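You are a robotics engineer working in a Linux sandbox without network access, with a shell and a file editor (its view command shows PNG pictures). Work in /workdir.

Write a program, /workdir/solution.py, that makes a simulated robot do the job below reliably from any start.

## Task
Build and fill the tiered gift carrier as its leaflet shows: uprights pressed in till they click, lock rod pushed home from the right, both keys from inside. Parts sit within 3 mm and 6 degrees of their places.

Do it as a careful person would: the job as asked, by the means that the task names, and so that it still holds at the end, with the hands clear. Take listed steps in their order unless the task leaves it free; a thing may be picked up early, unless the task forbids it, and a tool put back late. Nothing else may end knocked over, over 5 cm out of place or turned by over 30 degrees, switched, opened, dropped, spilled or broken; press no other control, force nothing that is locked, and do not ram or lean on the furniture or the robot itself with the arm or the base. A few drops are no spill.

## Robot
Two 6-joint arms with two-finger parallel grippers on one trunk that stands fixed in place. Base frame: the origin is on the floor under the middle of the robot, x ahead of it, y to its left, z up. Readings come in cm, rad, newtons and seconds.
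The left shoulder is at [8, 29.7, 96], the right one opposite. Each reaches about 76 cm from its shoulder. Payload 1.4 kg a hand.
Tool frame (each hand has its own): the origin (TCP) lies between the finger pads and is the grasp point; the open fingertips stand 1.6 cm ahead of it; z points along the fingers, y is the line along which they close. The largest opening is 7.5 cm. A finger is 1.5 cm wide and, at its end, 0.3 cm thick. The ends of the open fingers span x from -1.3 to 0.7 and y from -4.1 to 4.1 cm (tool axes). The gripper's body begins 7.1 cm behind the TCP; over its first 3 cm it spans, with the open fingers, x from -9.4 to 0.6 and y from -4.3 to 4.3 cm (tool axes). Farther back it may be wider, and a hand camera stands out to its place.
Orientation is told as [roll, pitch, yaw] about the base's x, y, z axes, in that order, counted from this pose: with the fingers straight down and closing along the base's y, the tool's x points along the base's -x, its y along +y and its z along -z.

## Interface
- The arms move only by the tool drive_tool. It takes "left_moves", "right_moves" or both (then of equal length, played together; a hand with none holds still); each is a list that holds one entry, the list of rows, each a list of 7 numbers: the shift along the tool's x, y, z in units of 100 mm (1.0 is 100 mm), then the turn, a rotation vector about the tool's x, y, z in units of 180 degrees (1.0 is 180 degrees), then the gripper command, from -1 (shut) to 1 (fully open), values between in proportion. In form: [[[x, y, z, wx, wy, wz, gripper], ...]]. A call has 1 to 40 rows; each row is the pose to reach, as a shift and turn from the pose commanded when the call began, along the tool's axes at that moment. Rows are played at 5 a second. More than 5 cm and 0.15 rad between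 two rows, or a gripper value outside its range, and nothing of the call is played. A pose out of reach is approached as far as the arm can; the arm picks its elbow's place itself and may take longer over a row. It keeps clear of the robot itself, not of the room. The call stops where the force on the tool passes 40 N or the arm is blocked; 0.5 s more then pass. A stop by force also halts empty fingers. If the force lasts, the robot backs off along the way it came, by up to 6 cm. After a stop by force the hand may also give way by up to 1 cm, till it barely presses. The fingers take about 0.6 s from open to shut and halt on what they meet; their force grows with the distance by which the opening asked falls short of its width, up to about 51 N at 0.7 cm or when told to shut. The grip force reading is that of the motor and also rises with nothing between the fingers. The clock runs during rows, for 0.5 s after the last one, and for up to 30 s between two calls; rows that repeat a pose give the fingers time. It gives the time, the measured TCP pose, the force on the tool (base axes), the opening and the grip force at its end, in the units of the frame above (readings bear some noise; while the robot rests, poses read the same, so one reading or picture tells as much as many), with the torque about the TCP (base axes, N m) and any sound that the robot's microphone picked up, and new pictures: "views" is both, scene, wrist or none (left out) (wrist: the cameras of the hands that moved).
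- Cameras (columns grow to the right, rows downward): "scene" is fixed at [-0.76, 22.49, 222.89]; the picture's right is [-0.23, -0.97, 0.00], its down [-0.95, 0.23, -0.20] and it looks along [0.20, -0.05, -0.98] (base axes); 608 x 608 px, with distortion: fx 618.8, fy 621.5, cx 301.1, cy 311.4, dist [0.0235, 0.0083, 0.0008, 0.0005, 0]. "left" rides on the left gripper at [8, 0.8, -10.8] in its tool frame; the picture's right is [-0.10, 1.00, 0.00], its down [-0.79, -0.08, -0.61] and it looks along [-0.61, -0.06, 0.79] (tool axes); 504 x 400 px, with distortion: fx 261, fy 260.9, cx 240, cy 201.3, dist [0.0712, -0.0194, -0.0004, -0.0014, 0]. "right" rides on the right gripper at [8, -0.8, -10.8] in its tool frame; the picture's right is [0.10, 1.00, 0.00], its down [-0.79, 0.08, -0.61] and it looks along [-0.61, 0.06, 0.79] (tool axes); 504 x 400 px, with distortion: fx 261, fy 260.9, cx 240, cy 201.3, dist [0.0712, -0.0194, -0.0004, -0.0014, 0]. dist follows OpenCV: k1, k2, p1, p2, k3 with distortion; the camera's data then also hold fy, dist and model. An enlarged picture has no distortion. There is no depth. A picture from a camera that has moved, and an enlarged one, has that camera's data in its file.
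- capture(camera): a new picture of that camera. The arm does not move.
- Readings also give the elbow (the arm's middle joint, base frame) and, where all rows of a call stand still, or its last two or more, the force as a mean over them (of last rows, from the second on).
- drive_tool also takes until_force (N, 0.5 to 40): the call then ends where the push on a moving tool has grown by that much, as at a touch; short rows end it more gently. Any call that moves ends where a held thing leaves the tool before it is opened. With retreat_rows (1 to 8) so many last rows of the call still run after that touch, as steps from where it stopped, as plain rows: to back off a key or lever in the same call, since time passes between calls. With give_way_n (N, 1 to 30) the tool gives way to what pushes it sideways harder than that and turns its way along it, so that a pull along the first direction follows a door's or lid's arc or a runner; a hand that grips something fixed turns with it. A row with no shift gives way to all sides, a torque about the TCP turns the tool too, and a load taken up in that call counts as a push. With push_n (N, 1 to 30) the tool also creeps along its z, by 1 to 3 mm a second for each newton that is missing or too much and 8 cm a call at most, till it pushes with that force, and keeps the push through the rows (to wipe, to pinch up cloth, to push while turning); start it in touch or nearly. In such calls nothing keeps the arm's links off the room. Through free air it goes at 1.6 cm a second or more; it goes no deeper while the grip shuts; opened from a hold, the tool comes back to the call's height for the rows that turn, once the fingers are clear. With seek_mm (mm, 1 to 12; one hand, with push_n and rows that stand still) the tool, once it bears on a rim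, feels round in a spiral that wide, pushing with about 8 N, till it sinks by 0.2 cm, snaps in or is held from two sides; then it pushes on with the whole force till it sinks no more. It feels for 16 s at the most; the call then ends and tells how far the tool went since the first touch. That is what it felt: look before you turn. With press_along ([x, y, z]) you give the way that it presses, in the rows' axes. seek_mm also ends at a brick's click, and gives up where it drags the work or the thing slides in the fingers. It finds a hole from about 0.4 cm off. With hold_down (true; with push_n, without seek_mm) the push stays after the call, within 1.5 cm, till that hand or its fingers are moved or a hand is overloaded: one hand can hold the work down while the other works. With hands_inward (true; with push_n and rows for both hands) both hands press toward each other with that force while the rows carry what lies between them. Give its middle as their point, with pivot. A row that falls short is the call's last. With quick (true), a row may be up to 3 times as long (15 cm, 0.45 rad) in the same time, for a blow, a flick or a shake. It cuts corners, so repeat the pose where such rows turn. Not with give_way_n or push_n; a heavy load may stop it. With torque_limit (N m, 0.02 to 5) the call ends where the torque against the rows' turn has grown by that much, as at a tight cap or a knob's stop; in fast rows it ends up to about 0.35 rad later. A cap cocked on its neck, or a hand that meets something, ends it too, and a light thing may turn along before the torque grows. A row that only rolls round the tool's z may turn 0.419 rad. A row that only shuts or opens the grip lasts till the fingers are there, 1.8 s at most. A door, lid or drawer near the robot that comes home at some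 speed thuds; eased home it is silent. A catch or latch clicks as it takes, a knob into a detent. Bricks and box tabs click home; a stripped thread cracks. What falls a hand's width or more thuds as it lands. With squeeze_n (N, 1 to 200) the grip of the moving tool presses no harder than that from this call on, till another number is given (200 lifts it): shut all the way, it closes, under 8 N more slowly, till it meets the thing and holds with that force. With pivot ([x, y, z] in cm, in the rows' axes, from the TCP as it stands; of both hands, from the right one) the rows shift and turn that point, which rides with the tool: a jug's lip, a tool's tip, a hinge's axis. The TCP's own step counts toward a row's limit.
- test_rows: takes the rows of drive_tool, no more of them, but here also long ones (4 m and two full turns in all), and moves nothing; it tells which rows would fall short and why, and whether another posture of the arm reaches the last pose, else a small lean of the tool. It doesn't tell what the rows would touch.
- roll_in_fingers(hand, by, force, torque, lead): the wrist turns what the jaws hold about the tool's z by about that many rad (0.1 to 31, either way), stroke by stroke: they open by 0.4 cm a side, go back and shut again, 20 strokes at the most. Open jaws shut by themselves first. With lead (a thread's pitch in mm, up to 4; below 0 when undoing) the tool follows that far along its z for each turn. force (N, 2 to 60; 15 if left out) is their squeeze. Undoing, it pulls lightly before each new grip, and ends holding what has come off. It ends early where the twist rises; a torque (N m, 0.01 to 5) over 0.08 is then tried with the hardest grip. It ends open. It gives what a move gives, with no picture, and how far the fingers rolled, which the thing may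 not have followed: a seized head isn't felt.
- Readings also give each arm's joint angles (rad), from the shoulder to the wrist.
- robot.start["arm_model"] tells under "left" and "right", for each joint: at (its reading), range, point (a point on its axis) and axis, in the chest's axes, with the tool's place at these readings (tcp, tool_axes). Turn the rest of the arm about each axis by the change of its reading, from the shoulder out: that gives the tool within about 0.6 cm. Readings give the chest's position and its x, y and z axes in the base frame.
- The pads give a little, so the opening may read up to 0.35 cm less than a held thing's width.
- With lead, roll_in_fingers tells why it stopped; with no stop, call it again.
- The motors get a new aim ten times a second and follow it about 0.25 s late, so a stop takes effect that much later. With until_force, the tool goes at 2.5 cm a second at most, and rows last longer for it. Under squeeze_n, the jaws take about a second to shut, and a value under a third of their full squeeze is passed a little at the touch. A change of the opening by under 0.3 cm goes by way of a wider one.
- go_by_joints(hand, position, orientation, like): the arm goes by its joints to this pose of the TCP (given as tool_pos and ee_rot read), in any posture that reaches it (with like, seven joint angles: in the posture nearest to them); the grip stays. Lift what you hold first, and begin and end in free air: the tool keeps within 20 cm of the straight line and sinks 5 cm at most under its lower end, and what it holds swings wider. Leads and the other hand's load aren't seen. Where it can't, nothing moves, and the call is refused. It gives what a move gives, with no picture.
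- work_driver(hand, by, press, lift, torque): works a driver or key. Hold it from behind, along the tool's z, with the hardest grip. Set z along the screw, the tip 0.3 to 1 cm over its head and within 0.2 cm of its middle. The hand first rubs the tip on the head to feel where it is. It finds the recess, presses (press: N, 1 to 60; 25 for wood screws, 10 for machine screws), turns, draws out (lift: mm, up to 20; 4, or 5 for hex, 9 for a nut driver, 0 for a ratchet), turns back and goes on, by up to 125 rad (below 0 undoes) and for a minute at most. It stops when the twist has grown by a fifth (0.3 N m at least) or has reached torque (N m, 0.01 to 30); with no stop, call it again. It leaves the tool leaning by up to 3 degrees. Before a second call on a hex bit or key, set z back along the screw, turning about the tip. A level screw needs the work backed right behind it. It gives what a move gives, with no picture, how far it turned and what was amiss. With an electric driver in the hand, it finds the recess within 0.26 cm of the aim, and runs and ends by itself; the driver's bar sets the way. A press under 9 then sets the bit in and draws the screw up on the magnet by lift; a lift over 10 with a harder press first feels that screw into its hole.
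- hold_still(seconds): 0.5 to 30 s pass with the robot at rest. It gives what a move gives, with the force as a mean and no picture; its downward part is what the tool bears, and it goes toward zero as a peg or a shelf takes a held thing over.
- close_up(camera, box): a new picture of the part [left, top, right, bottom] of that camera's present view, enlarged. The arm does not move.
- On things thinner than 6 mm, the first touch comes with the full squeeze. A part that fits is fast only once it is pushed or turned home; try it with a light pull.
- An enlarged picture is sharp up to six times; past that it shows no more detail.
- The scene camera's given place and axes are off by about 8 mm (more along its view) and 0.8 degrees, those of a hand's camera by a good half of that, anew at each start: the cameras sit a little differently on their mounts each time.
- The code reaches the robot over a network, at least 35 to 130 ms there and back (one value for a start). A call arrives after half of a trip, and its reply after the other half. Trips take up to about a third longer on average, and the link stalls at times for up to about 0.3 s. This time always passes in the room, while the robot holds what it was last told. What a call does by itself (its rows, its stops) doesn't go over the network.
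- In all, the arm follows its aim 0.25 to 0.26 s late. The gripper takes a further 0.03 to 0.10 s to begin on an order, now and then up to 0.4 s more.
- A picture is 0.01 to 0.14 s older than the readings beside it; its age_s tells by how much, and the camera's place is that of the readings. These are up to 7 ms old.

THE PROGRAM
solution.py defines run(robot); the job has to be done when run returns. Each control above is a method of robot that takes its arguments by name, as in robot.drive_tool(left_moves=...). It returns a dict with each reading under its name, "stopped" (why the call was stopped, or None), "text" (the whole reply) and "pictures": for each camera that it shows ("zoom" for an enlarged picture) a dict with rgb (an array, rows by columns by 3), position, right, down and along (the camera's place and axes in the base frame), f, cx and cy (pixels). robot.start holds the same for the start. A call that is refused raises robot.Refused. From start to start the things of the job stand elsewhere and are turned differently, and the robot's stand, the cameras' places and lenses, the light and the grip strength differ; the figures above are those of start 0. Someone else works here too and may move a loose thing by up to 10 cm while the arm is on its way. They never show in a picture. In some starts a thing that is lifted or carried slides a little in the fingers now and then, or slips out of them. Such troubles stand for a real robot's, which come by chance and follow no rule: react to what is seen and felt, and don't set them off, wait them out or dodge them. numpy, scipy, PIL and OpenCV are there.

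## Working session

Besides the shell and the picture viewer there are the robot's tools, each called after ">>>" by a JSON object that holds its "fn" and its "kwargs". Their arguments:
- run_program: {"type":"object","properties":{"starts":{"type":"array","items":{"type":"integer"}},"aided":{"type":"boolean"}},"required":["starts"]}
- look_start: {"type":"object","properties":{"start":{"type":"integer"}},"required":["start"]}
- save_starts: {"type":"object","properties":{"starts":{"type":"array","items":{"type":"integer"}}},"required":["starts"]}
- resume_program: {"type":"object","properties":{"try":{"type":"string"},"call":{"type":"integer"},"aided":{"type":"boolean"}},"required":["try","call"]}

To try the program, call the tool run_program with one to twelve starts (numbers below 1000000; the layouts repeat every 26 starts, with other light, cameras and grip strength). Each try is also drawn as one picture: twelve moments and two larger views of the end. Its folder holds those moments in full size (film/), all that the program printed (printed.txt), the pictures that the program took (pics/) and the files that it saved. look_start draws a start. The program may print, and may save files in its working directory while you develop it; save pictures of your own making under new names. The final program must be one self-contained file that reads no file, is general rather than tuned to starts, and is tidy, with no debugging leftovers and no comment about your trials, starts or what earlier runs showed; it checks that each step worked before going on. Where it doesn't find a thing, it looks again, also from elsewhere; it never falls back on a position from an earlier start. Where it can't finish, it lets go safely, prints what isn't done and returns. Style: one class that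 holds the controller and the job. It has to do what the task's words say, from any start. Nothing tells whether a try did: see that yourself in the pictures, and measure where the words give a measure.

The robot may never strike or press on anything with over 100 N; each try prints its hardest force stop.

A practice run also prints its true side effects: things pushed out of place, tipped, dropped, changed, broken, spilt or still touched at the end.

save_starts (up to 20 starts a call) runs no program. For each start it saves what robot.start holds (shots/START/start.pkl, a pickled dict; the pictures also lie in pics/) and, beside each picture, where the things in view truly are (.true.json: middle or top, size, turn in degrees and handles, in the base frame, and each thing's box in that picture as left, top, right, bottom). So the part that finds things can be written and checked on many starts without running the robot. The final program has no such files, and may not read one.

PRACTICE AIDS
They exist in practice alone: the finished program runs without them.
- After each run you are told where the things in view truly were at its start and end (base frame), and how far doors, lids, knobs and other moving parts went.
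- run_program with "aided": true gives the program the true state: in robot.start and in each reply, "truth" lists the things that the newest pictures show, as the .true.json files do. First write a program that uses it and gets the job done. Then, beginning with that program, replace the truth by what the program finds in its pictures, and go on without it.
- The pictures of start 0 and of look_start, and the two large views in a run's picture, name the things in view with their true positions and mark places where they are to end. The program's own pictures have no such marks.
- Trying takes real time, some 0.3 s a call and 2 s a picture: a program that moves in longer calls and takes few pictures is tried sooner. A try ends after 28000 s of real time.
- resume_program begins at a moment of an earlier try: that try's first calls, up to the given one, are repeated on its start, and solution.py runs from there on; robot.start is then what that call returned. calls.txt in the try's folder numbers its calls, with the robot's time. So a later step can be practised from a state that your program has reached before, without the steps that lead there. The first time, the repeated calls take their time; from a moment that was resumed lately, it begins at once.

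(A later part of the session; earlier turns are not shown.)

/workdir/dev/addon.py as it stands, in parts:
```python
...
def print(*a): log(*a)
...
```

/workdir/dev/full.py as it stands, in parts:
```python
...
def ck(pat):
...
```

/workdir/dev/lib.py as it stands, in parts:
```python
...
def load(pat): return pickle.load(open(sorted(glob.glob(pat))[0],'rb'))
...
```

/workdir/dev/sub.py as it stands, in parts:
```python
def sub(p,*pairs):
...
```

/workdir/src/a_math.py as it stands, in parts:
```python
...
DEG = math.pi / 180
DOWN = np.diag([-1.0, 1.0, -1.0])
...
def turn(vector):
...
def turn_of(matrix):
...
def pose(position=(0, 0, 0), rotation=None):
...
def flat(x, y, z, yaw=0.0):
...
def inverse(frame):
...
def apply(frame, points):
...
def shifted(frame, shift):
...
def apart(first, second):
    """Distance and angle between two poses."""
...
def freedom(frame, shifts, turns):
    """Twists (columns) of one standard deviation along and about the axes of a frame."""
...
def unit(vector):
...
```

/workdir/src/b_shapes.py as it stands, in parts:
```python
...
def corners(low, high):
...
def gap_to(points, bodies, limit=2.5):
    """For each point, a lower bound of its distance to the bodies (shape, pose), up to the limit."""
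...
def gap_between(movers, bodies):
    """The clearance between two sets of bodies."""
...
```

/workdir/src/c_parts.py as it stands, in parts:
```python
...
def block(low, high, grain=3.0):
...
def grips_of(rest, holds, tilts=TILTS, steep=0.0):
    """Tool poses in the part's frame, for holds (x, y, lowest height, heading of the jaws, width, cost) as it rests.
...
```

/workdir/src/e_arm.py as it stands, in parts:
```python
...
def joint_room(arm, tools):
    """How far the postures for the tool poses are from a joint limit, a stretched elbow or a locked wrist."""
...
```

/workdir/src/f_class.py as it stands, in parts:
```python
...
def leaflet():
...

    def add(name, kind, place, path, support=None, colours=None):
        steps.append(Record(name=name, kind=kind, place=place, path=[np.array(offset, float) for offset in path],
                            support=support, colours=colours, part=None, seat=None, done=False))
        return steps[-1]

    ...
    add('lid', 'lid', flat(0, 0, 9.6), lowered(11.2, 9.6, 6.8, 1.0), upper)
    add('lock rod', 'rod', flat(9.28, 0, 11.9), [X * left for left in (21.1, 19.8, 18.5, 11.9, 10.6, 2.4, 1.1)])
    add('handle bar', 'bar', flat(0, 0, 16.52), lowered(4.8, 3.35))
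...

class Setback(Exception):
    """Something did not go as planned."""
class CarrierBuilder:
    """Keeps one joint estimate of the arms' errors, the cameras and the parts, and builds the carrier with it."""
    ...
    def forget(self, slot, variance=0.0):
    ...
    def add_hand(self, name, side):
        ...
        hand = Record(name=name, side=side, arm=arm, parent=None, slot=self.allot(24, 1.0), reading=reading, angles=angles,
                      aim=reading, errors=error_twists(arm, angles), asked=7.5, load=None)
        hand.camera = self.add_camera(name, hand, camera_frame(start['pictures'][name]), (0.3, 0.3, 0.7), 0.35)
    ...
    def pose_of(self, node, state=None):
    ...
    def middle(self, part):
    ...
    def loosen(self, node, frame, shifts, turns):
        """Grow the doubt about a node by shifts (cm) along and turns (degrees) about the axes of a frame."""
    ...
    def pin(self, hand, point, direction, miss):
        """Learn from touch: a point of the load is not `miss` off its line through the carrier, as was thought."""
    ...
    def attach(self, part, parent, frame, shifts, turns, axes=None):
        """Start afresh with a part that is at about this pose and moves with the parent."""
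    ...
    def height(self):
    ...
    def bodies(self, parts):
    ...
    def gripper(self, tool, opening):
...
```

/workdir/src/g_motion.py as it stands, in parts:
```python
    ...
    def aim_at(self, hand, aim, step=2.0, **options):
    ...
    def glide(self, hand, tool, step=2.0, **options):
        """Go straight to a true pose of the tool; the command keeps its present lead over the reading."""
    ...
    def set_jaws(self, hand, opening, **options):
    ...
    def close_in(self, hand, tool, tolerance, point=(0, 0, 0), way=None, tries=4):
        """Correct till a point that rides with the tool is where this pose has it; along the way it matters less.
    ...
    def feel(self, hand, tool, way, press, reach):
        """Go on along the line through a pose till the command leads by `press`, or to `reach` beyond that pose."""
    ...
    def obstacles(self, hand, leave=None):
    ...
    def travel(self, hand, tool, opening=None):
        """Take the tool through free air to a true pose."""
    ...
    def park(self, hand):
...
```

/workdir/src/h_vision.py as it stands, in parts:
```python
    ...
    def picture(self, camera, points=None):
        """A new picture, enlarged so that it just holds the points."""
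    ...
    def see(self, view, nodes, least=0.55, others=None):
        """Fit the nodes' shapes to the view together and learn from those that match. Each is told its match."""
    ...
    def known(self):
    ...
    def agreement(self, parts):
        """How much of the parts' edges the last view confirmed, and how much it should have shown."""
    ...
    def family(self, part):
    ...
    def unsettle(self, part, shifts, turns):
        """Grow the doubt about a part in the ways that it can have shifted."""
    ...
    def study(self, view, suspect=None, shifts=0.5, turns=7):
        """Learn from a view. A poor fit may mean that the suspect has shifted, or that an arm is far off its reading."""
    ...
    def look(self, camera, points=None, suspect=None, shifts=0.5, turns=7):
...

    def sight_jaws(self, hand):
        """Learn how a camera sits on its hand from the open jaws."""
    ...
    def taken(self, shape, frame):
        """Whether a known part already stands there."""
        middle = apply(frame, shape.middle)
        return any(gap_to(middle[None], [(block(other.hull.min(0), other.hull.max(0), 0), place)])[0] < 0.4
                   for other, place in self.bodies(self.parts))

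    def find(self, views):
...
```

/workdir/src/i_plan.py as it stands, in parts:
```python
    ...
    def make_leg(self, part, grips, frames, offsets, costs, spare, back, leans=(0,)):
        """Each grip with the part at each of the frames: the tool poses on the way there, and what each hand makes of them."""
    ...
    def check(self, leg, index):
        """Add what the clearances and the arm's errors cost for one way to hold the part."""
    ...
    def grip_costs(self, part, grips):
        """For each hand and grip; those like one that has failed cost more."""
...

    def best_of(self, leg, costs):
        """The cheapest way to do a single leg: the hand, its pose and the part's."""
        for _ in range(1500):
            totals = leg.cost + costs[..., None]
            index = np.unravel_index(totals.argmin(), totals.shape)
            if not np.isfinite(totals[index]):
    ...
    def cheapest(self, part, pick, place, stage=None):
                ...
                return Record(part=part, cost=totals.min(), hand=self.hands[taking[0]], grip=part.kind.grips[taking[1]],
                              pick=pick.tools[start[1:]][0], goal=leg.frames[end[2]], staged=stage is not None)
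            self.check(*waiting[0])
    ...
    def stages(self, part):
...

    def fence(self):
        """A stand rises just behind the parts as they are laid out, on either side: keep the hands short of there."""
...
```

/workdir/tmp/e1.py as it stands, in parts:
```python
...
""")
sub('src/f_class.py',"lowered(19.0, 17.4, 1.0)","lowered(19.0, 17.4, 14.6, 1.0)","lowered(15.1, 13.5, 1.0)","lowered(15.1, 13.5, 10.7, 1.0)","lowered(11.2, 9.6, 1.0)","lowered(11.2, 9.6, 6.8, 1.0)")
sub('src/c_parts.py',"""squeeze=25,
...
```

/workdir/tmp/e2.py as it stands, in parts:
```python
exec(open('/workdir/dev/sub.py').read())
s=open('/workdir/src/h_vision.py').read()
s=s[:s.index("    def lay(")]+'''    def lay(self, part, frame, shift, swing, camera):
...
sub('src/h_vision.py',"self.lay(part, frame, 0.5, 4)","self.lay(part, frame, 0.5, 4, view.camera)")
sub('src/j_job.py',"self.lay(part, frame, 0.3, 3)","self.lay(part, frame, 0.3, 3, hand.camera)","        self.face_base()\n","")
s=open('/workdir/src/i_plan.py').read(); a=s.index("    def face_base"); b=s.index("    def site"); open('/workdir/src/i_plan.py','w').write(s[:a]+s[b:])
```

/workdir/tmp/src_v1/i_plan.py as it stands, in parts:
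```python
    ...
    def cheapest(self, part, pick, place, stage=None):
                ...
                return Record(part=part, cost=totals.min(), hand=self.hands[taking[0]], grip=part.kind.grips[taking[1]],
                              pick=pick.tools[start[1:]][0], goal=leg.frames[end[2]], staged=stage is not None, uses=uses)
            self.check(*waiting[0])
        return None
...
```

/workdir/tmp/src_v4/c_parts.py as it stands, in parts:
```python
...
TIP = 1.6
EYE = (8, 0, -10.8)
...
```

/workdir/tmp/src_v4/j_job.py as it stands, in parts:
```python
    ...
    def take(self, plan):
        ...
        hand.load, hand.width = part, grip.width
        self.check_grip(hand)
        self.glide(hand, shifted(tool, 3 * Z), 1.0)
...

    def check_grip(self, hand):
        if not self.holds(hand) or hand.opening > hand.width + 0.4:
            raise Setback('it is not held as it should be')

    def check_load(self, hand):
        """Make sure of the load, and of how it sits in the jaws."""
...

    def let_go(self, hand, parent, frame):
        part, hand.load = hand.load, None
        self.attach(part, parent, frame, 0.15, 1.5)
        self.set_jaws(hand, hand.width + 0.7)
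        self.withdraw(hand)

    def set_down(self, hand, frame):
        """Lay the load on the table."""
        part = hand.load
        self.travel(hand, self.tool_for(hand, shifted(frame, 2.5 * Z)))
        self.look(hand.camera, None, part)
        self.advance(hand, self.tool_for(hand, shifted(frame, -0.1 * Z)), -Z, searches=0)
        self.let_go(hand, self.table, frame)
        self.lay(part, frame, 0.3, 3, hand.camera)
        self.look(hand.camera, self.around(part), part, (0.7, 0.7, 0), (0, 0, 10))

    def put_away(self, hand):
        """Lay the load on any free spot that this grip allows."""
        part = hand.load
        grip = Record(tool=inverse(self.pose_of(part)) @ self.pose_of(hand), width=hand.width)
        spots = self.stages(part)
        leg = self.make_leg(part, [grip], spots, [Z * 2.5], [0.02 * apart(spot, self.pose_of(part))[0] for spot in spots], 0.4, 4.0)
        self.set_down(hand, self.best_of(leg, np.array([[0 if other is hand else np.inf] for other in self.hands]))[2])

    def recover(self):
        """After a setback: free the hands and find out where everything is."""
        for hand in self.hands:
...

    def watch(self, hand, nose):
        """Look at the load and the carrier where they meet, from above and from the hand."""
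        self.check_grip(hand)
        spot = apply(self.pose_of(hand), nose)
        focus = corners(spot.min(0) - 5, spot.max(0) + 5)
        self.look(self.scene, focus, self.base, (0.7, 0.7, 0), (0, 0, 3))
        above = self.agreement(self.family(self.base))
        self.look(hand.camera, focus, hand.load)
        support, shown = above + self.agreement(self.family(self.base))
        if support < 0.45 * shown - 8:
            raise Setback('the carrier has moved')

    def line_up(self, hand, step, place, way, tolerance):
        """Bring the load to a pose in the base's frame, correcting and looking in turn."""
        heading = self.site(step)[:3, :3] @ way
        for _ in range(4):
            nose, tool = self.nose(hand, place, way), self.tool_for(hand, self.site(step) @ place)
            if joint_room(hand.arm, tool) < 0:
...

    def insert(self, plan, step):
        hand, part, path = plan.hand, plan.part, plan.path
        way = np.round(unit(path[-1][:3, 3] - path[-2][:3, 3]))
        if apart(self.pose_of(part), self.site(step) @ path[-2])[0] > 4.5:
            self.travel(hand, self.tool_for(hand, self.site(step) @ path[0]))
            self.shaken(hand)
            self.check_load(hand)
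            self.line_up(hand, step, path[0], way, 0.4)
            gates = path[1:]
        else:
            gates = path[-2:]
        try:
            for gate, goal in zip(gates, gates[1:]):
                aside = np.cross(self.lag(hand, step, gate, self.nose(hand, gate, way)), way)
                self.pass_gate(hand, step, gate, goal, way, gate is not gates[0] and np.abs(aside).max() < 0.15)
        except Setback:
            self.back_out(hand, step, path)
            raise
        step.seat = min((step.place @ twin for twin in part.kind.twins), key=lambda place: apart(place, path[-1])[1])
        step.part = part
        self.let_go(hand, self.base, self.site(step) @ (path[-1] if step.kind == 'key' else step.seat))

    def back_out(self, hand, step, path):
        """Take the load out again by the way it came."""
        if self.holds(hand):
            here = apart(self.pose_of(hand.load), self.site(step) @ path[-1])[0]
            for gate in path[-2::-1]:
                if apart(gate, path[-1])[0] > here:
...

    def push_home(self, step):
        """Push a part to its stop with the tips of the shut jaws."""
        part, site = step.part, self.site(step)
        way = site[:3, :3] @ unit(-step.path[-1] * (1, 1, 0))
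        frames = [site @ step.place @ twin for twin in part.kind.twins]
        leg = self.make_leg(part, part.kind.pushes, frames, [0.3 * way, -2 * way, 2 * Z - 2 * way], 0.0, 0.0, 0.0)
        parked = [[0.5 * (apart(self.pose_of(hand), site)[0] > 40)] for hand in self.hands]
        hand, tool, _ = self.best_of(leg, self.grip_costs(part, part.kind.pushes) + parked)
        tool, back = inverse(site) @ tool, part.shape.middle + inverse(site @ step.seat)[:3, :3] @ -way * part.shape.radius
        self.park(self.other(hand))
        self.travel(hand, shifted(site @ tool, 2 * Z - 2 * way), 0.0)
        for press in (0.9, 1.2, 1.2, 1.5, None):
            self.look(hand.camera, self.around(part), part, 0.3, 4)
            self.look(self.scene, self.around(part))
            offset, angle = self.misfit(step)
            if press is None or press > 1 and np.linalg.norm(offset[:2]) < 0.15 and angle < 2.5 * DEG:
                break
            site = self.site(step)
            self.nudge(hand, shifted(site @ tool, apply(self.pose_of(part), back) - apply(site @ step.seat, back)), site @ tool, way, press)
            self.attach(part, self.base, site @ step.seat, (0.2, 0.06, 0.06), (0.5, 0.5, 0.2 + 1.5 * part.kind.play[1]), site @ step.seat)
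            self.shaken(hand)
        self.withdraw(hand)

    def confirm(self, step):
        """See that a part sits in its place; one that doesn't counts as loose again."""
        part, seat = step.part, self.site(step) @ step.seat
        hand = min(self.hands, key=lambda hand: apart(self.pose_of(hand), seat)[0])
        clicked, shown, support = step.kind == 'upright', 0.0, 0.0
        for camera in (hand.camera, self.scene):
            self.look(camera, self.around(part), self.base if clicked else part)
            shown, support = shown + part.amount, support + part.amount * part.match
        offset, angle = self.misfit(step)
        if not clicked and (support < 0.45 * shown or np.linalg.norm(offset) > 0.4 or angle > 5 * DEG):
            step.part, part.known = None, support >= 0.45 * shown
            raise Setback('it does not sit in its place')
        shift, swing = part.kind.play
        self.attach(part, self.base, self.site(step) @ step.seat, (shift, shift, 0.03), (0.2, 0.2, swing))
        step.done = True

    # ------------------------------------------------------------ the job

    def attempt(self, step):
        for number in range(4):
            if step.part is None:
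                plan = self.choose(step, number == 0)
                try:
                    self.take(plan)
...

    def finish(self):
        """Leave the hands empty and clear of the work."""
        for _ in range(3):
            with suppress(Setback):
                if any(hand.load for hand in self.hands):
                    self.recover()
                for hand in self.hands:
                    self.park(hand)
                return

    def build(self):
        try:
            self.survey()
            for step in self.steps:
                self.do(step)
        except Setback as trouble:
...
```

```bash
cd /workdir && cat > tmp/up.py <<'E'
exec(open('/workdir/dev/full.py').read()); import sys
for run in sys.argv[1:]:
    c=ck('/workdir/runs/%s/ck_*survey.pkl'%run); f=CarrierBuilder(c.robot); c.trunk=f.trunk; c.fence()
    for h,g in zip(c.hands,f.hands): h.arm=g.arm
    for part in [p for p in c.known() if p.name=='upright']:
      kind=part.kind; F=c.pose_of(part); print(run,c.middle(part)[:2],'head toward',F[:3,2].round(2))
      grips=grips_of(kind.rest,[(x,0,0.12,math.pi/2,3.6,0) for x in (-6,-4,-1.5,1,3.5,5)],np.r_[-48:49:6]*DEG)
      leg=c.make_leg(part,grips,[F],[Z*2.5],0.0,0.5,5.0)
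      for idx in zip(*np.nonzero(np.isfinite(leg.cost))): c.check(leg,idx)
      for h in (0,1):
        best={}
        for g,v in zip(grips,leg.cost[h,:,0]):
            k=(round(math.degrees(math.asin(-g.tool[2,2]))),int(np.sign(g.tool[2,0])))
            if v<best.get(k,(9,))[0]: best[k]=(v,g.tool[2,3])
        print('  ',c.hands[h].name,' '.join('%d%s:%.1f@%.0f'%(k[0],'+-'[k[1]<0],*best[k]) for k in sorted(best)))
E
python3 tmp/up.py 028_start38 025_start0
```

```text
028_start38 [30.919 23.027] head toward [ 0.07 -1.   -0.  ]
   left -48-:0.2@11 -42-:0.1@12 -36-:0.1@12 -30-:0.1@13 -30+:0.1@2 -24-:0.1@13 -24+:0.1@2 -18-:0.1@13 -18+:0.1@2 -12-:0.1@13 -12+:0.1@2 -6-:0.1@11 -6+:0.1@2 0-:0.1@9 0+:0.1@2 6-:0.1@7 6+:0.2@2 12-:0.1@4 12+:0.2@2 18-:0.1@2 18+:0.4@2 24-:0.2@3 24+:1.0@3
   right 18+:0.6@13 24+:0.5@14 30+:0.4@14 36+:0.4@14 42+:0.3@14 48+:0.3@14
028_start38 [58.802  7.643] head toward [ 0.06 -1.    0.  ]
   left -48-:3.4@6 -42-:1.7@3 -36-:1.4@1 -30-:3.8@2 -30+:0.5@6 -24+:0.5@2 -18+:0.6@2 -12+:0.9@2
   right 
025_start0 [24.598  3.811] head toward [ 0.04 -1.    0.  ]
   left -48-:0.2@11 -42-:0.2@8 -36-:0.1@6 -30-:0.1@4 -24-:0.1@2 -18-:0.2@2 -12-:0.2@2 -6-:0.2@2 0-:0.2@2 6-:0.3@2 12-:0.3@2 18-:0.4@2 24-:0.5@3 30-:0.6@3
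   right -18+:1.5@13 -12+:1.0@13 -6+:0.7@13 0+:0.5@13 6+:0.4@13 12+:0.3@13 18+:0.3@13 24+:0.2@14 30+:0.2@14 36+:0.2@14 42+:0.2@14 48+:0.2@14
025_start0 [24.715 26.821] head toward [ 0.09 -1.   -0.  ]
   left -48-:0.6@12 -42-:0.2@12 -36-:0.2@11 -30-:0.2@9 -30+:0.1@2 -24-:0.2@13 -24+:0.1@2 -18-:0.2@13 -18+:0.1@2 -12-:0.2@13 -12+:0.1@2 -6-:0.1@13 -6+:0.2@2 0-:0.1@13 0+:0.2@2 6-:0.1@13 6+:0.2@2 12-:0.1@9 12+:0.2@4 18-:0.1@9 18+:0.2@2 24-:0.1@7 24+:0.3@3 30-:0.1@5 30+:1.3@3
   right 42+:1.5@14 48+:1.0@14
```

```bash
cd /workdir && python3 - <<'E'
import json,glob
for s in (12,0,3):
    T=json.load(open(glob.glob('/workdir/shots/%d/pics/*scene*.true.json'%s)[0])); T=T['things'] if isinstance(T,dict) else T
    print(s,[(t['name'][-7:],t['centre'][:2],t['yaw']) for t in T if 'upright' in t['name'] or 'bar' in t['name']])
E
W=260 ./lg 028_start38 0 24 | grep " see " | cut -c1-250 | head -30; V=1 ./sm 028_start38 | head -4
```

```text
12 [('dle bar', [59.3, 8.6], -86.0), ('upright', [31.6, 22.6], -87.0)]
0 [('dle bar', [52.6, 13.0], -90.0), ('upright', [26.1, 26.1], -86.0)]
3 [('dle bar', [58.5, 7.9], -92.0), ('upright', [31.0, 17.3], -88.0)]
1 see left f501 0.9s jaw:.97/96(3.4) jaw:.83/103(3.4)
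2 see right f499 0.5s jaw:.84/93(13.3) jaw:.94/92(13.0)
11 see scene f1076 0.3s upright:.96/111(9.3)
11 see scene f1087 0.5s slotted:.98/502(19.9)
11 see scene f1087 0.4s base:.93/627(1.1)
11 see scene f1087 0.3s bar:.97/193(3.4)
11 see scene f1076 0.4s round:.97/515(6.0)
11 see scene f1076 0.3s lid:.99/447(4.7)
11 see scene f1087 0.3s upright:.97/101(4.1)
11 see scene f1095 0.1s finger:.99/59(0.4)
11 see scene f1076 0.1s tin:.99/92(0.1)
11 see scene f1076 0.1s tin:.97/96(0.2)
11 see scene f1076 0.1s tin:.97/95(0.4)
11 see scene f1076 0.2s tin:.97/93(0.3)
11 see scene f1087 0.2s rod:.98/104(0.1)
11 see scene f1095 0.2s finger:.92/76(0.8)
11 see scene f1095 0.1s finger:.83/74(0.7)
11 see scene f1087 0.1s key:.96/32(1.3)
11 see scene f1095 0.1s key:.96/38(0.1)
14 see right f266 0.5s base:.89/222(25.8) upright:.82/92(24.3) slotted:.89/380(17.1) finger:.86/60(15.6) finger:.88/54(14.9) finger:.92/52(15.9) rod:.86/43(16.9) bar:.92/103(25.1) key:.90/44(16.7) key:.95/29(14.5)
16 see right f266 1.3s base:.83/558(5.9) upright:.89/62(7.8) upright:.85/81(5.6) round:.86/227(8.4) tin:.87/52(10.2) tin:.68/13(10.1) slotted:.96/491(4.0) finger:.69/9(4.4) lid:.88/113(8.1) rod:.60/56(4.1) bar:.97/89(5.8)
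22 see left f266 0.5s base:.83/411(28.8) upright:.82/96(27.5) upright:.80/32(26.3) round:.96/449(20.5) tin:.86/78(21.1) tin:.88/32(15.1) tin:.94/100(24.9) tin:.89/76(18.4) slotted:.91/6(40.7) lid:.95/265(15.3) rod:.89/15(42.4) bar:.95/68(25.6)
24 see left f266 2.4s base:.92/503(3.5) upright:.85/93(3.5) round:.96/124(5.0) slotted:.90/325(5.4) finger:.88/36(9.6) finger:.98/60(8.1) finger:.88/20(7.8) lid:.91/284(5.5) rod:.72/14(5.3) bar:.99/133(3.5) key:.94/40(7.2)
== 028_start38 calls 935 real 1415 done 16
>scan >scan >scan >scan 
25 left upright: r4.35s/w3.6 >set_down a4 r0.56/w3.6 a5 ~snap = [.01 -.05 .17].5 
94 right upright: l4.72s/w3.6 !98 the arm does not reach! >recover l6.60s/w3.6 !103 the arm does not reach! >recover l8.14s/w3.6 >set_down a5FAIL r0.98/w3.6 !145 it is not held as it should be! >recover >scan >scan !162 no hand can take it there! >recover r3.95/w3.6 a5 ~snap = [.14 -.09 -.06].2 
```

```bash
cd /workdir && python3 - <<'E'
exec(open('dev/sub.py').read())
sub('src/h_vision.py',
'''        """Whether a known part already stands there."""
        middle = apply(frame, shape.middle)
        return any(gap_to(middle[None], [(block(other.hull.min(0), other.hull.max(0), 0), place)])[0] < 0.4
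                   for other, place in self.bodies(self.parts))
''','''        """Whether a known part already stands on that spot of the table."""
        spot = np.array([[*apply(frame, shape.middle)[:2], self.height() + 0.6]])
        return gap_to(spot, [(block(other.hull.min(0), other.hull.max(0), 0), place)
                             for other, place in self.bodies(self.parts)])[0] < 0.4
''',
'''    def sight_jaws(self, hand):''','''    def blur(self, hand, tool, part, twists):
        """How much of the doubt (twists) about a part would be left after a picture taken with the tool there."""
        view = Record(frame=tool @ inverse(self.pose_of(hand)) @ self.pose_of(hand.camera), **vars(hand.camera.lens))
        screens = self.bodies(other for other in self.parts if other is not part) + self.gripper(tool, 6.0)
        edges = visible_edges(view, self.bodies([part]), screens)
        rows = (edges.normals[:, None] @ edges.rates)[:, 0] @ twists
        return np.sqrt(np.trace(np.linalg.inv(rows.T @ (rows * edges.weight[:, None]) + np.eye(twists.shape[1]))))

    def sight_jaws(self, hand):''')
sub('src/i_plan.py',
'''    def best_of(self, leg, costs):
        """The cheapest way to do a single leg: the hand, its pose and the part's."""
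        for _ in range(1500):
            totals = leg.cost + costs[..., None]
''','''    def best_of(self, leg, costs=0.0, only=None):
        """The cheapest way to do a single leg, with any hand or only one: the hand, its pose and the part's."""
        costs = costs + np.array([[0 if only is None or only is hand else np.inf] for hand in self.hands])
        for _ in range(1500):
            totals = leg.cost + costs[..., None]
''',
'''    def fence(self):''','''    def vantage(self, hand, part, twists):
        """A pose of the tool, well clear of everything, from which its camera tells these freedoms of a part."""
        frame, middle = self.pose_of(part), self.middle(part)
        lead = pose(-EYE - (17 + part.shape.radius) * unit((-0.45, 0, 1)))
        tools = [flat(*middle, heading * DEG) @ pose(rotation=turn(-Y * tilt * DEG) @ DOWN) @ lead
                 for heading in range(0, 360, 20) for tilt in (-10, 5, 20, 35)]
        tools = [tool for tool in tools if joint_room(hand.arm, tool) > 0.1]
        if not tools:
            raise Setback('no hand gets there')
        costs = [[4 * self.blur(hand, tool, part, twists) + 0.5 * apart(tool, self.pose_of(hand))[1]] for tool in tools]
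        views = [Record(tool=inverse(frame) @ tool, width=5.0) for tool in tools]
        return self.best_of(self.make_leg(part, views, [frame], [X, -X, Y, -Y, -Z], np.array(costs), 0.5, 0.0), only=hand)[1]

    def fence(self):''')

s=open('src/j_job.py').read()
def rep(name,new):
    global s
    a=s.index('    def %s('%name); import re
    m=re.search(r'\n\n+(    def |    # ---|def )',s[a:]); s=s[:a]+new.strip('\n')+s[a+m.start():]
rep('take','''
    def reach_for(self, plan):
        """Bring the open jaws around a part, looking on the way; tell how the part will sit in them."""
        part, hand = plan.part, plan.hand
        planned = self.pose_of(part)
        hold = inverse(planned) @ plan.pick
        self.park(self.other(hand))
        self.travel(hand, plan.pick @ pose(-5 * Z), min(7.5, plan.grip.width + 1.0))
        self.loosen(part, pose(self.middle(part)), (0.2, 0.2, 0), (0, 0, 2))
        self.review([self.picture(hand.camera)])
        for back in (2.0, 0.0):
            if part.known:
                self.look(hand.camera, self.around(part), part, (0.5, 0.5, 0), (0, 0, 7))
                part.known = part.match > 0.5
            if not part.known or apart(planned @ hold, self.pose_of(part) @ hold)[0] > 1.5:
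                raise Setback('it has been moved')
            if gap_between(self.gripper(self.pose_of(part) @ hold, hand.opening), self.obstacles(hand, part)) < 0:
                raise Setback('something lies in the way')
            self.glide(hand, self.pose_of(part) @ hold @ pose(-back * Z), 1.0)
        self.close_in(hand, self.pose_of(part) @ hold, 0.12, TIP * Z)
        miss = apply(inverse(self.pose_of(hand)) @ self.pose_of(part) @ hold, TIP * Z) - TIP * Z
        return pose(miss * (1, 0, 1)) @ inverse(plan.grip.tool)

    def take(self, plan):
        """Grip a part and, if it lies on the table, lift it."""
        part, hand, width = plan.part, plan.hand, plan.grip.width
        seat, lying = self.reach_for(plan), part.parent is self.table
        self.set_jaws(hand, 0.0, squeeze_n=part.kind.squeeze)
        if not max(0.15, width - 0.6) < hand.opening < width + 0.4:
            self.set_jaws(hand, min(7.5, max(width, hand.opening) + 1.0))
            self.unsettle(part, (0.5, 0.5, 0), (0, 0, 8))
            raise Setback('the jaws have not closed on it as they should')
        tool = self.pose_of(hand)
        self.attach(part, hand, tool @ seat, (0.12, 0.06, 0.12), (1.5, 3, 1.5), tool)
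        self.forget(hand.haze, 1.0)
        hand.load, hand.width = part, width
        if lying:
            self.glide(hand, shifted(tool, 3 * Z), 1.0)
            self.check_load(hand)
''')
rep('check_grip','''
    def check_grip(self, hand):
        if not self.holds(hand):
            raise Setback('it has slipped from the jaws')
''')
rep('let_go','''
    def let_go(self, hand, parent, frame):
        part, hand.load = hand.load, None
        self.attach(part, parent, frame, 0.15, 1.5)
        self.set_jaws(hand, hand.width + 0.7)
        self.withdraw(hand)

    def drop_off(self, hand):
        """The last resort: lower the load where it is, till it rests on something, and let go."""
        part = hand.load
        depth = apply(self.pose_of(part), part.shape.hull)[:, 2].min() - self.height()
        with suppress(Setback):
            self.advance(hand, shifted(self.pose_of(hand), -depth * Z), -Z, searches=0)
        self.let_go(hand, self.table, self.pose_of(part))
        self.unsettle(part, 0.5, 6)
''')
rep('put_away','''
    def put_away(self, hand):
        """Lay the load on any free spot that this grip allows."""
        part, spots = hand.load, self.stages(hand.load)
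        if not spots:
            raise Setback('there is no free spot on the table')
        grip = Record(tool=inverse(self.pose_of(part)) @ self.pose_of(hand), width=hand.width)
        costs = [0.02 * apart(spot, self.pose_of(part))[0] for spot in spots]
        self.set_down(hand, self.best_of(self.make_leg(part, [grip], spots, [Z * 2.5], costs, 0.4, 4.0), only=hand)[2])
''')
rep('watch','''
    def watch(self, hand, nose):
        """Look at the load and the carrier where they meet, from above and from the hand."""
        self.check_grip(hand)
        spot = apply(self.pose_of(hand), nose)
        focus = corners(spot.min(0) - 5, spot.max(0) + 5)
        self.look(self.scene, focus, self.base, (0.7, 0.7, 0), (0, 0, 3))
        above = self.agreement(self.family(self.base))
        self.look(hand.camera, focus, None if hand.guides else hand.load)
        support, shown = above + self.agreement(self.family(self.base))
        if support < 0.45 * shown - 8:
            raise Setback('the carrier has moved')
        for hole, axis in product(hand.guides, (1, 2)):
            rod, base = self.pose_of(hand.load), self.pose_of(self.base)
            point = apply(rod, X * apply(inverse(rod) @ base, hole)[0])
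            self.pin(hand, point, base[:3, axis], (point - apply(base, hole)) @ base[:3, axis])
''')
rep('insert','''
    def insert(self, plan, step):
        """Take the load in through the gates of its path, from outside or from where it already is, and let go."""
        hand, part, path = plan.hand, plan.part, plan.path
        way = np.round(unit(path[-1][:3, 3] - path[-2][:3, 3]))
        if plan.astray:
            gates = [gate for gate in path[1:-2] if self.lag(hand, step, gate, np.zeros(3)) @ way > 0] + path[-2:]
        else:
            self.travel(hand, self.tool_for(hand, self.site(step) @ path[0]))
            self.shaken(hand)
            self.check_load(hand)
            self.line_up(hand, step, path[0], way, 0.4)
            gates = path[1:]
        try:
            for gate, goal in zip(gates, gates[1:]):
                hand.guides = [hole for hole in step.holes if apply(gate, part.shape.hull)[:, 0].min() < hole[0] - 1]
                aside = np.cross(self.lag(hand, step, gate, self.nose(hand, gate, way)), way)
                self.pass_gate(hand, step, gate, goal, way, gate is not gates[0] and np.abs(aside).max() < 0.15)
        except Setback:
            self.back_out(hand, step, path[0], -way)
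            raise
        finally:
            hand.guides = []
        step.seat = min((step.place @ twin for twin in part.kind.twins), key=lambda place: apart(place, path[-1])[1])
        step.part = part
        self.let_go(hand, self.base, self.site(step) @ (path[-1] if step.kind == 'key' else step.seat))
''')
rep('back_out','''
    def back_out(self, hand, step, gate, way):
        """Take the load straight back out as far as a gate; what won't come out is let go where it is."""
        if self.holds(hand):
            heading, distance = self.site(step)[:3, :3] @ way, self.lag(hand, step, gate, np.zeros(3)) @ way
            with suppress(Setback):
                if self.advance(hand, shifted(self.pose_of(hand), distance * heading), heading, slack=0.5, enough=1.2):
                    return
            self.let_go(hand, self.base, self.pose_of(hand.load))
''')
rep('misfit','''
    def freedoms(self, step):
        """The ways in which a part may miss its place: a frame, and shifts along and turns about its axes."""
        shape = step.part.shape
        frame = self.site(step) @ step.place @ pose(shape.middle)
        if step.part.kind.pushes:
            return frame, (0.3, 0.03, 0.01), (0, 0, 3 * (step.kind == 'key'))
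        return frame, 0.3, np.array([20, 20, 20 * (step.kind != 'tin')]) / shape.radius

    def examine(self, hand, step):
        """Find out afresh how a part sits in its place; tell whether the pictures show it."""
        part, scores = step.part, np.zeros(2)
        for camera in (hand.camera, self.scene):
            view = self.picture(camera, self.around(part))
            self.study(view, self.base, (0.5, 0.5, 0), (0, 0, 2))
            if camera is hand.camera:
                self.loosen(part, *self.freedoms(step))
            self.see(view, [part])
            scores += self.agreement([part])
        return scores[0] >= 0.5 * scores[1]

    def misfit(self, step):
        """How far a part's middle is from its place, by how much its corners differ in height, and how it is turned."""
        shape, error = step.part.shape, inverse(self.site(step)) @ self.pose_of(step.part)
        offsets = apply(error, shape.hull) - apply(step.seat, shape.hull)
        return (apply(error, shape.middle) - apply(step.seat, shape.middle), np.ptp(offsets[:, 2]),
                turn_of(error @ inverse(step.seat))[2])
''')
rep('nudge','''
    def nudge(self, hand, start, end, way, press, aside):
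        """Push with the fingertips from one pose to another and on to a stop, bear to one side, and come back."""
        self.close_in(hand, shifted(start, -0.6 * way), 0.15, TIP * Z, way)
        free = hand.aim
        self.feel(hand, start, way, press, 0.5 * (end[:3, 3] - start[:3, 3]) @ way)
        self.feel(hand, end, way, press, 1.2)
        if np.linalg.norm(aside) > 0.2:
            self.aim_at(hand, shifted(hand.aim, aside), 0.3)
        self.aim_at(hand, free, 0.8)
''')
rep('push_home','''
    def push_home(self, step):
        """Push a part to its stop with the tips of the shut jaws; a key is squared up against its upright as well."""
        part, site = step.part, self.site(step)
        way = site[:3, :3] @ unit(-step.path[-1] * (1, 1, 0))
        frames = [site @ step.place @ twin for twin in part.kind.twins]
        leg = self.make_leg(part, part.kind.pushes, frames, [0.3 * way, -2 * way, 2 * Z - 2 * way], 0.0, 0.0, 0.0)
        parked = [[0.5 * (apart(self.pose_of(hand), site)[0] > 40)] for hand in self.hands]
        hand, tool, frame = self.best_of(leg, self.grip_costs(part, part.kind.pushes) + parked)
        part.failed.append((hand, inverse(frame) @ tool))
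        tool, back = inverse(site) @ tool, part.shape.middle + inverse(site @ step.seat)[:3, :3] @ -way * part.shape.radius
        self.park(self.other(hand))
        self.travel(hand, shifted(site @ tool, 2 * Z - 2 * way), 0.0)
        for press in (0.9, 1.2, 1.2, 1.4, 1.4):
            self.examine(hand, step)
            (offset, _, yaw), site = self.misfit(step), self.site(step)
            if press > 1 and abs(offset[0]) < 0.15 and abs(yaw) < 3 * DEG:
                break
            start = shifted(site @ tool, apply(self.pose_of(part), back) - apply(site @ step.seat, back))
            self.nudge(hand, start, site @ tool, way, press, np.clip(9 * yaw, -0.9, 0.9) * np.cross(Z, way))
            self.attach(part, self.base, site @ step.seat, 0.04, 0.3)
            self.shaken(hand)
        self.withdraw(hand)
''')
rep('confirm','''
    def confirm(self, step):
        """See from a good viewpoint that a part sits in its place, unless it has clicked in."""
        part = step.part
        hand = min(self.hands, key=lambda hand: apart(self.pose_of(hand), self.pose_of(part))[0])
        if step.kind != 'upright':
            with suppress(Setback):
                self.travel(hand, self.vantage(hand, part, freedom(*self.freedoms(step))), 6.0)
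            shown = self.examine(hand, step) or step.kind == 'rod'
            offset, tilt, yaw = self.misfit(step)
            if part.kind.pushes and shown:
                if abs(offset[0]) > 0.28 or abs(yaw) > 5.5 * DEG:
                    raise Setback('it is not home')
            elif not shown or np.linalg.norm(offset[:2]) > 0.6 or max(offset[2], tilt) > 0.45:
                step.part, part.known = None, shown
                raise Setback('it does not sit in its place')
        shift, swing = part.kind.play
        self.attach(part, self.base, self.site(step) @ step.seat, (shift, shift, 0.03), (0.2, 0.2, swing))
        if step.kind == 'upright':
            for camera in (hand.camera, self.scene):
                self.look(camera, self.around(part), self.base)
        step.done = True
''')
rep('finish','''
    def finish(self):
        """Leave the hands empty and clear of the work."""
        for way_out in (self.put_away, self.put_away, self.drop_off):
            for hand in self.hands:
                with suppress(Setback):
                    if hand.load:
                        way_out(hand)
        for hand in self.hands * 3:
            try:
                self.park(hand)
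            except Setback:
                with suppress(Setback):
                    self.withdraw(hand)
''')
open('src/j_job.py','w').write(s)
sub('src/f_class.py','''support=support, colours=colours, part=None, seat=None, done=False))''','''support=support, colours=colours, holes=holes, part=None, seat=None, done=False))''',
'''    def add(name, kind, place, path, support=None, colours=None):''','''    def add(name, kind, place, path, support=None, colours=None, holes=()):''',
'''[X * left for left in (21.1, 19.8, 18.5, 11.9, 10.6, 2.4, 1.1)])''','''[X * left for left in (21.1, 19.8, 18.5, 11.9, 10.6, 2.4, 1.1)],
        holes=np.array([(8.7, 0, 11.9), (0, 0, 11.9)]))''',
'asked=7.5, load=None)','asked=7.5, load=None, guides=[])')
sub('src/i_plan.py','''pick=pick.tools[start[1:]][0], goal=leg.frames[end[2]], staged=stage is not None)''','''pick=pick.tools[start[1:]][0], goal=leg.frames[end[2]], staged=stage is not None,
                              astray=part.parent is self.base)''')
E
./mk.sh
```

```text
1953 solution.py
```

```bash
cd /workdir && ls && wc -l src/* && cat dev/conf.py && cat dev/addon.py
```

```text
dev
l2
lg
mk.sh
pics
runs
shots
sm
solution.py
src
start0
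tmp
    88 src/a_math.py
   119 src/b_shapes.py
   213 src/c_parts.py
   205 src/d_fit.py
    90 src/e_arm.py
    81 src/e_find.py
   193 src/f_class.py
   158 src/g_motion.py
   168 src/h_vision.py
   156 src/i_plan.py
   479 src/j_job.py
  1950 total
WRAP='survey overview scan take choose withdraw let_go set_down put_away advance snap_in line_up insert do park travel recover push_home confirm back_out search_table attempt finish watch'.split()
STOP=16
def main(c):
    try:
        if c.done<0: c.survey(); c.done=0; c.save('survey')
        while c.done<min(STOP,len(c.steps)):
            c.do(c.steps[c.done]); c.done+=1; c.save('s%d'%c.done)
    except Setback as e: _print('Stopped',e)
    c.finish()
    _print('done',c.done)
# development add-on: logging, overlays, checkpoints (never part of the final program)
import glob,pickle,time,os,sys,traceback,json
np.set_printoptions(precision=2,suppress=True,linewidth=190)
_lib=open('/workdir/dev/lib.py').read().split('\n',2)[2]; exec(_lib); np.set_printoptions(precision=2,suppress=True,linewidth=190)
LOG=open('log.txt','a',buffering=1); T0=time.time()
RAW=open('raw.pkl','ab')
_print=print
def log(*a): _print(*a,file=LOG)
class Spy:
    def __init__(s,robot,n=0): s.r=robot; s.n=n; s.start=robot.start; s.Refused=robot.Refused; s.last=s.arm=robot.start; s.time=robot.start['time']
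    def __getattr__(s,name):
        f=getattr(s.r,name)
        def call(**kw):
            s.n+=1; s.last=f(**kw); s.time=s.last.get('time',s.time)
            if 'left_tool_pos' in s.last: s.arm=s.last
            pickle.dump(dict(n=s.n,name=name,kw=kw,r={k:v for k,v in s.last.items() if k!='pictures'},cams={k:camera_frame(p) for k,p in (s.last.get('pictures') or {}).items()}),RAW); RAW.flush()
            return s.last
        return call
def f3(v): return '['+' '.join('%.2f'%x for x in np.ravel(v))+']'
def rel(F): return f3(F[:3,3])+f3(turn_of(F)/DEG)
class Dev(CarrierBuilder):
    depth=0
    def say(s,*a): log('%4d %6.1f %4.0f '%(s.robot.n,s.robot.time,time.time()-T0)+'  '*s.depth+' '.join(map(str,a)))
    def play(s,hand,aims,opening=None,**o):
        r0=hand.reading; a0=hand.aim
        try: CarrierBuilder.play(s,hand,aims,opening,**o)
        finally: s.report(hand,aims,o,r0,a0)
    def report(s,hand,aims,o,r0,a0):
        R=s.robot.arm
        pickle.dump(dict(n=s.robot.n,name='aim',hand=hand.name,aim=hand.aim,a0=a0,r0=r0,reading=hand.reading,q=hand.angles,load=hand.load and hand.load.name,rows=len(aims)),RAW)
        extra=[l for l in R['text'].split('\n') if not l.startswith(('time','left','right','chest'))]
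        s.say('mv',hand.name[0],len(aims),'cmd',f3(aims[-1][:3,3]-a0[:3,3]),'got',f3(hand.reading[:3,3]-r0[:3,3]),'lead',f3(hand.aim[:3,3]-hand.reading[:3,3]),'F',np.round(R[hand.name+'_contact_force'],1),'op %.2f/%.2f'%(hand.opening,hand.asked),','.join(o),' | '.join(extra)[:170],s.off(hand))
    def off(s,hand):
        a=getattr(s,'adv',None)
        if not a: return ''
        tool,point=a; B=s.pose_of(s.base)[:3,:3].T
        return 'nose'+f3(B@(apply(s.pose_of(hand),point)-apply(tool,point)))+f3(B@turn_of(s.pose_of(hand)[:3,:3]@tool[:3,:3].T)/DEG)
    def see(s,view,nodes,*a,**k):
        if not nodes: return
        t=time.time(); before=[inverse(s.pose_of(view.camera))@s.pose_of(n) for n in nodes]
        CarrierBuilder.see(s,view,nodes,*a,**k)
        txt=' '.join('%s:%.2f/%d(%.1f)'%(getattr(n,'name','jaw'),n.match,n.amount,10*np.linalg.norm(apply(b,n.shape.middle)-apply(inverse(view.frame)@s.pose_of(n),n.shape.middle))) for n,b in zip(nodes,before) if n.amount)
        s.say('see',view.camera.name,'f%d'%view.f,'%.1fs'%(time.time()-t),txt)
        known=[p for p in s.parts if p.known and not any(p is n for n in nodes)]
        im=draw(view,s.bodies(list(nodes)+known),[b for h in s.hands for b in s.robot_bodies(h)] if hasattr(nodes[0],'name') else [])
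        cv2.putText(im,'%d %s'%(s.robot.n,view.camera.name),(4,16),0,0.55,(0,255,255),2)
        cv2.imwrite('v%04d.jpg'%view.n,im)
    def picture(s,camera,points=None):
        before=[h.reading for h in s.hands]; view=CarrierBuilder.picture(s,camera,points); view.n=s.robot.n
        if camera.parent:
            d=apart(camera.parent.reading@camera.local,camera_frame(s.robot.last['pictures']['zoom']))
            if d[0]>0.35: s.say('DRIFT %.2f %.2f'%(d[0],d[1]/DEG))
        if s.robot.last.get('truth'): s.truth=[t for t in getattr(s,'truth',[]) if t['name'] not in [u['name'] for u in s.robot.last['truth']]]+s.robot.last['truth']
        return view
    def reconsider(s,view,prior,w,good,f):
        r=CarrierBuilder.reconsider(s,view,prior,w,good,f)
        if r is not prior: s.say('RETHOUGHT','arm' if good<0.75 else w[0].name)
        return r
    def pin(s,hand,p,d,miss):
        s.say('PIN %.2f'%miss); CarrierBuilder.pin(s,hand,p,d,miss)
    def save(s,tag):
        s.note(s.robot.hold_still(seconds=0.5))
        robot=s.robot; s.robot=None; reply=getattr(s,'reply',None); s.reply=None
        pickle.dump(dict(d=s.__dict__,n=robot.n,start={k:v for k,v in robot.start.items()}),open('ck_%04d_%s.pkl'%(robot.n,tag),'wb')); s.robot=robot; s.reply=reply
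        open('/workdir/dev/index.txt','a').write(json.dumps([robot.time,robot.arm['left_tool_pos'],robot.arm['right_tool_pos'],os.path.abspath('ck_%04d_%s.pkl'%(robot.n,tag))])+'\n')
def wrap(name):
    def method(s,*a,**k):
        args=[getattr(x,'name',None) or (getattr(x,'part',None) and x.part.name) or (f3(x[:3,3]) if getattr(x,'shape',0)==(4,4) else '') for x in a]
        s.say('>'+name,*args); s.depth+=1
        if name=='advance': s.adv=(a[1],a[3] if len(a)>3 else (0,0,0))
        try: r=getattr(CarrierBuilder,name)(s,*a,**k)
        except Setback as e: s.say('SETBACK',e); raise
        finally:
            s.depth-=1
            if name=='advance': s.adv=None
        if name=='choose': s.say('plan',r and (r.hand.name,'cost %.2f'%r.cost,'staged' if r.staged else '','w',r.grip.width,'z',f3(r.pick[:3,2])))
        elif r is not None and name not in QUIET: s.say('<'+name,r if not isinstance(r,float) else '%.2f'%r)
        if name in AFTER: AFTER[name](s,*a)
        return r
    setattr(Dev,name,method)
def after_line(s,hand,step,place,*a):
    part=hand.load; s.say('off',rel(inverse(place)@inverse(s.site(step))@s.pose_of(part)),'held',rel(inverse(s.pose_of(hand))@s.pose_of(part)))
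def after_watch(s,hand,*a):
    part=hand.load; T=getattr(s,'truth',[]); b=[t for t in T if t['name']=='carrier base']; s.tb=b[0] if b else getattr(s,'tb',None)
    m=apply(s.pose_of(part),part.shape.middle); L=[np.array(t['centre']) for t in T if (from_truth(t) or [0])[0]==part.name]
    if not L or not s.tb: return
    B=s.pose_of(s.base); t=min(L,key=lambda l:np.linalg.norm(l-m)); e=(m-B[:3,3])-(t-np.r_[s.tb['centre'][:2],74])
    J=s.rates_of(part)-s.rates_of(s.base); J=B[:3,:3].T@(J[:3]+np.cross(J[3:].T,m).T)
    s.say('ERR',part.name,f3(e@B[:3,:3]),'sd',f3(np.sqrt(np.diag(J@s.doubt@J.T))),'world',f3(m-t))
def after_do(s,step):
    s.say('DONE',step.name,getattr(s,'mis','[]'))
def misfit(s,step):
    o,a=CarrierBuilder.misfit(s,step); s.mis=f3(o)+'%.1f'%(a/DEG); s.say('misfit',s.mis); return o,a
Dev.misfit=misfit
def print(*a): log(*a)
AFTER=dict(line_up=after_line,do=after_do,watch=after_watch); QUIET=('travel','park')
exec(open('/workdir/dev/conf.py').read())
for _n in WRAP:
    if hasattr(CarrierBuilder,_n): wrap(_n)
def run(robot):
    st=robot.start
    if st['time']>0:
        rows=[json.loads(l) for l in open('/workdir/dev/index.txt')]
        path=[r[3] for r in rows if abs(r[0]-st['time'])<0.3 and np.abs(np.r_[r[1],r[2]]-np.r_[st['left_tool_pos'],st['right_tool_pos']]).max()<0.08][-1]
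        ck=pickle.load(open(path,'rb')); c=Dev.__new__(Dev); c.__dict__=ck['d']; c.robot=Spy(robot,ck['n']); c.robot.start=ck['start']; c.depth=0
        refresh(c); c.note(st); log('resumed',path)
    else:
        c=Dev(Spy(robot)); c.done=-1
    try: main(c)
    except Exception: traceback.print_exc(file=LOG); _print(traceback.format_exc()[-150:])
def refresh(c):
    c.kinds,old,c.steps=all_kinds(),c.steps,leaflet()
    for p in c.parts: p.kind=c.kinds[p.name]; p.shape=p.kind.shape
    for k,(a,b) in enumerate(zip(c.steps,old)):
        if hasattr(b,'part'): a.part,a.seat,a.done=b.part,b.seat,b.done
        elif k<c.done:
            a.part=min((p for p in c.parts if p.name==a.kind),key=lambda p:apart(c.pose_of(p),c.pose_of(c.base)@a.place)[0]); a.done=True
            a.seat=min((a.place@t for t in a.part.kind.twins),key=lambda F:apart(c.pose_of(c.base)@F,c.pose_of(a.part))[1])
            c.attach(a.part,c.base,c.pose_of(c.base)@a.seat,0.05,0.3)
    f=CarrierBuilder(c.robot); c.links,c.palm,c.jaws=f.links,f.palm,f.jaws
    for k,v in f.__dict__.items(): c.__dict__.setdefault(k,v)
    for a,b in zip(c.hands+c.parts,f.hands+f.parts):
        for k,v in b.__dict__.items(): a.__dict__.setdefault(k,v)
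```

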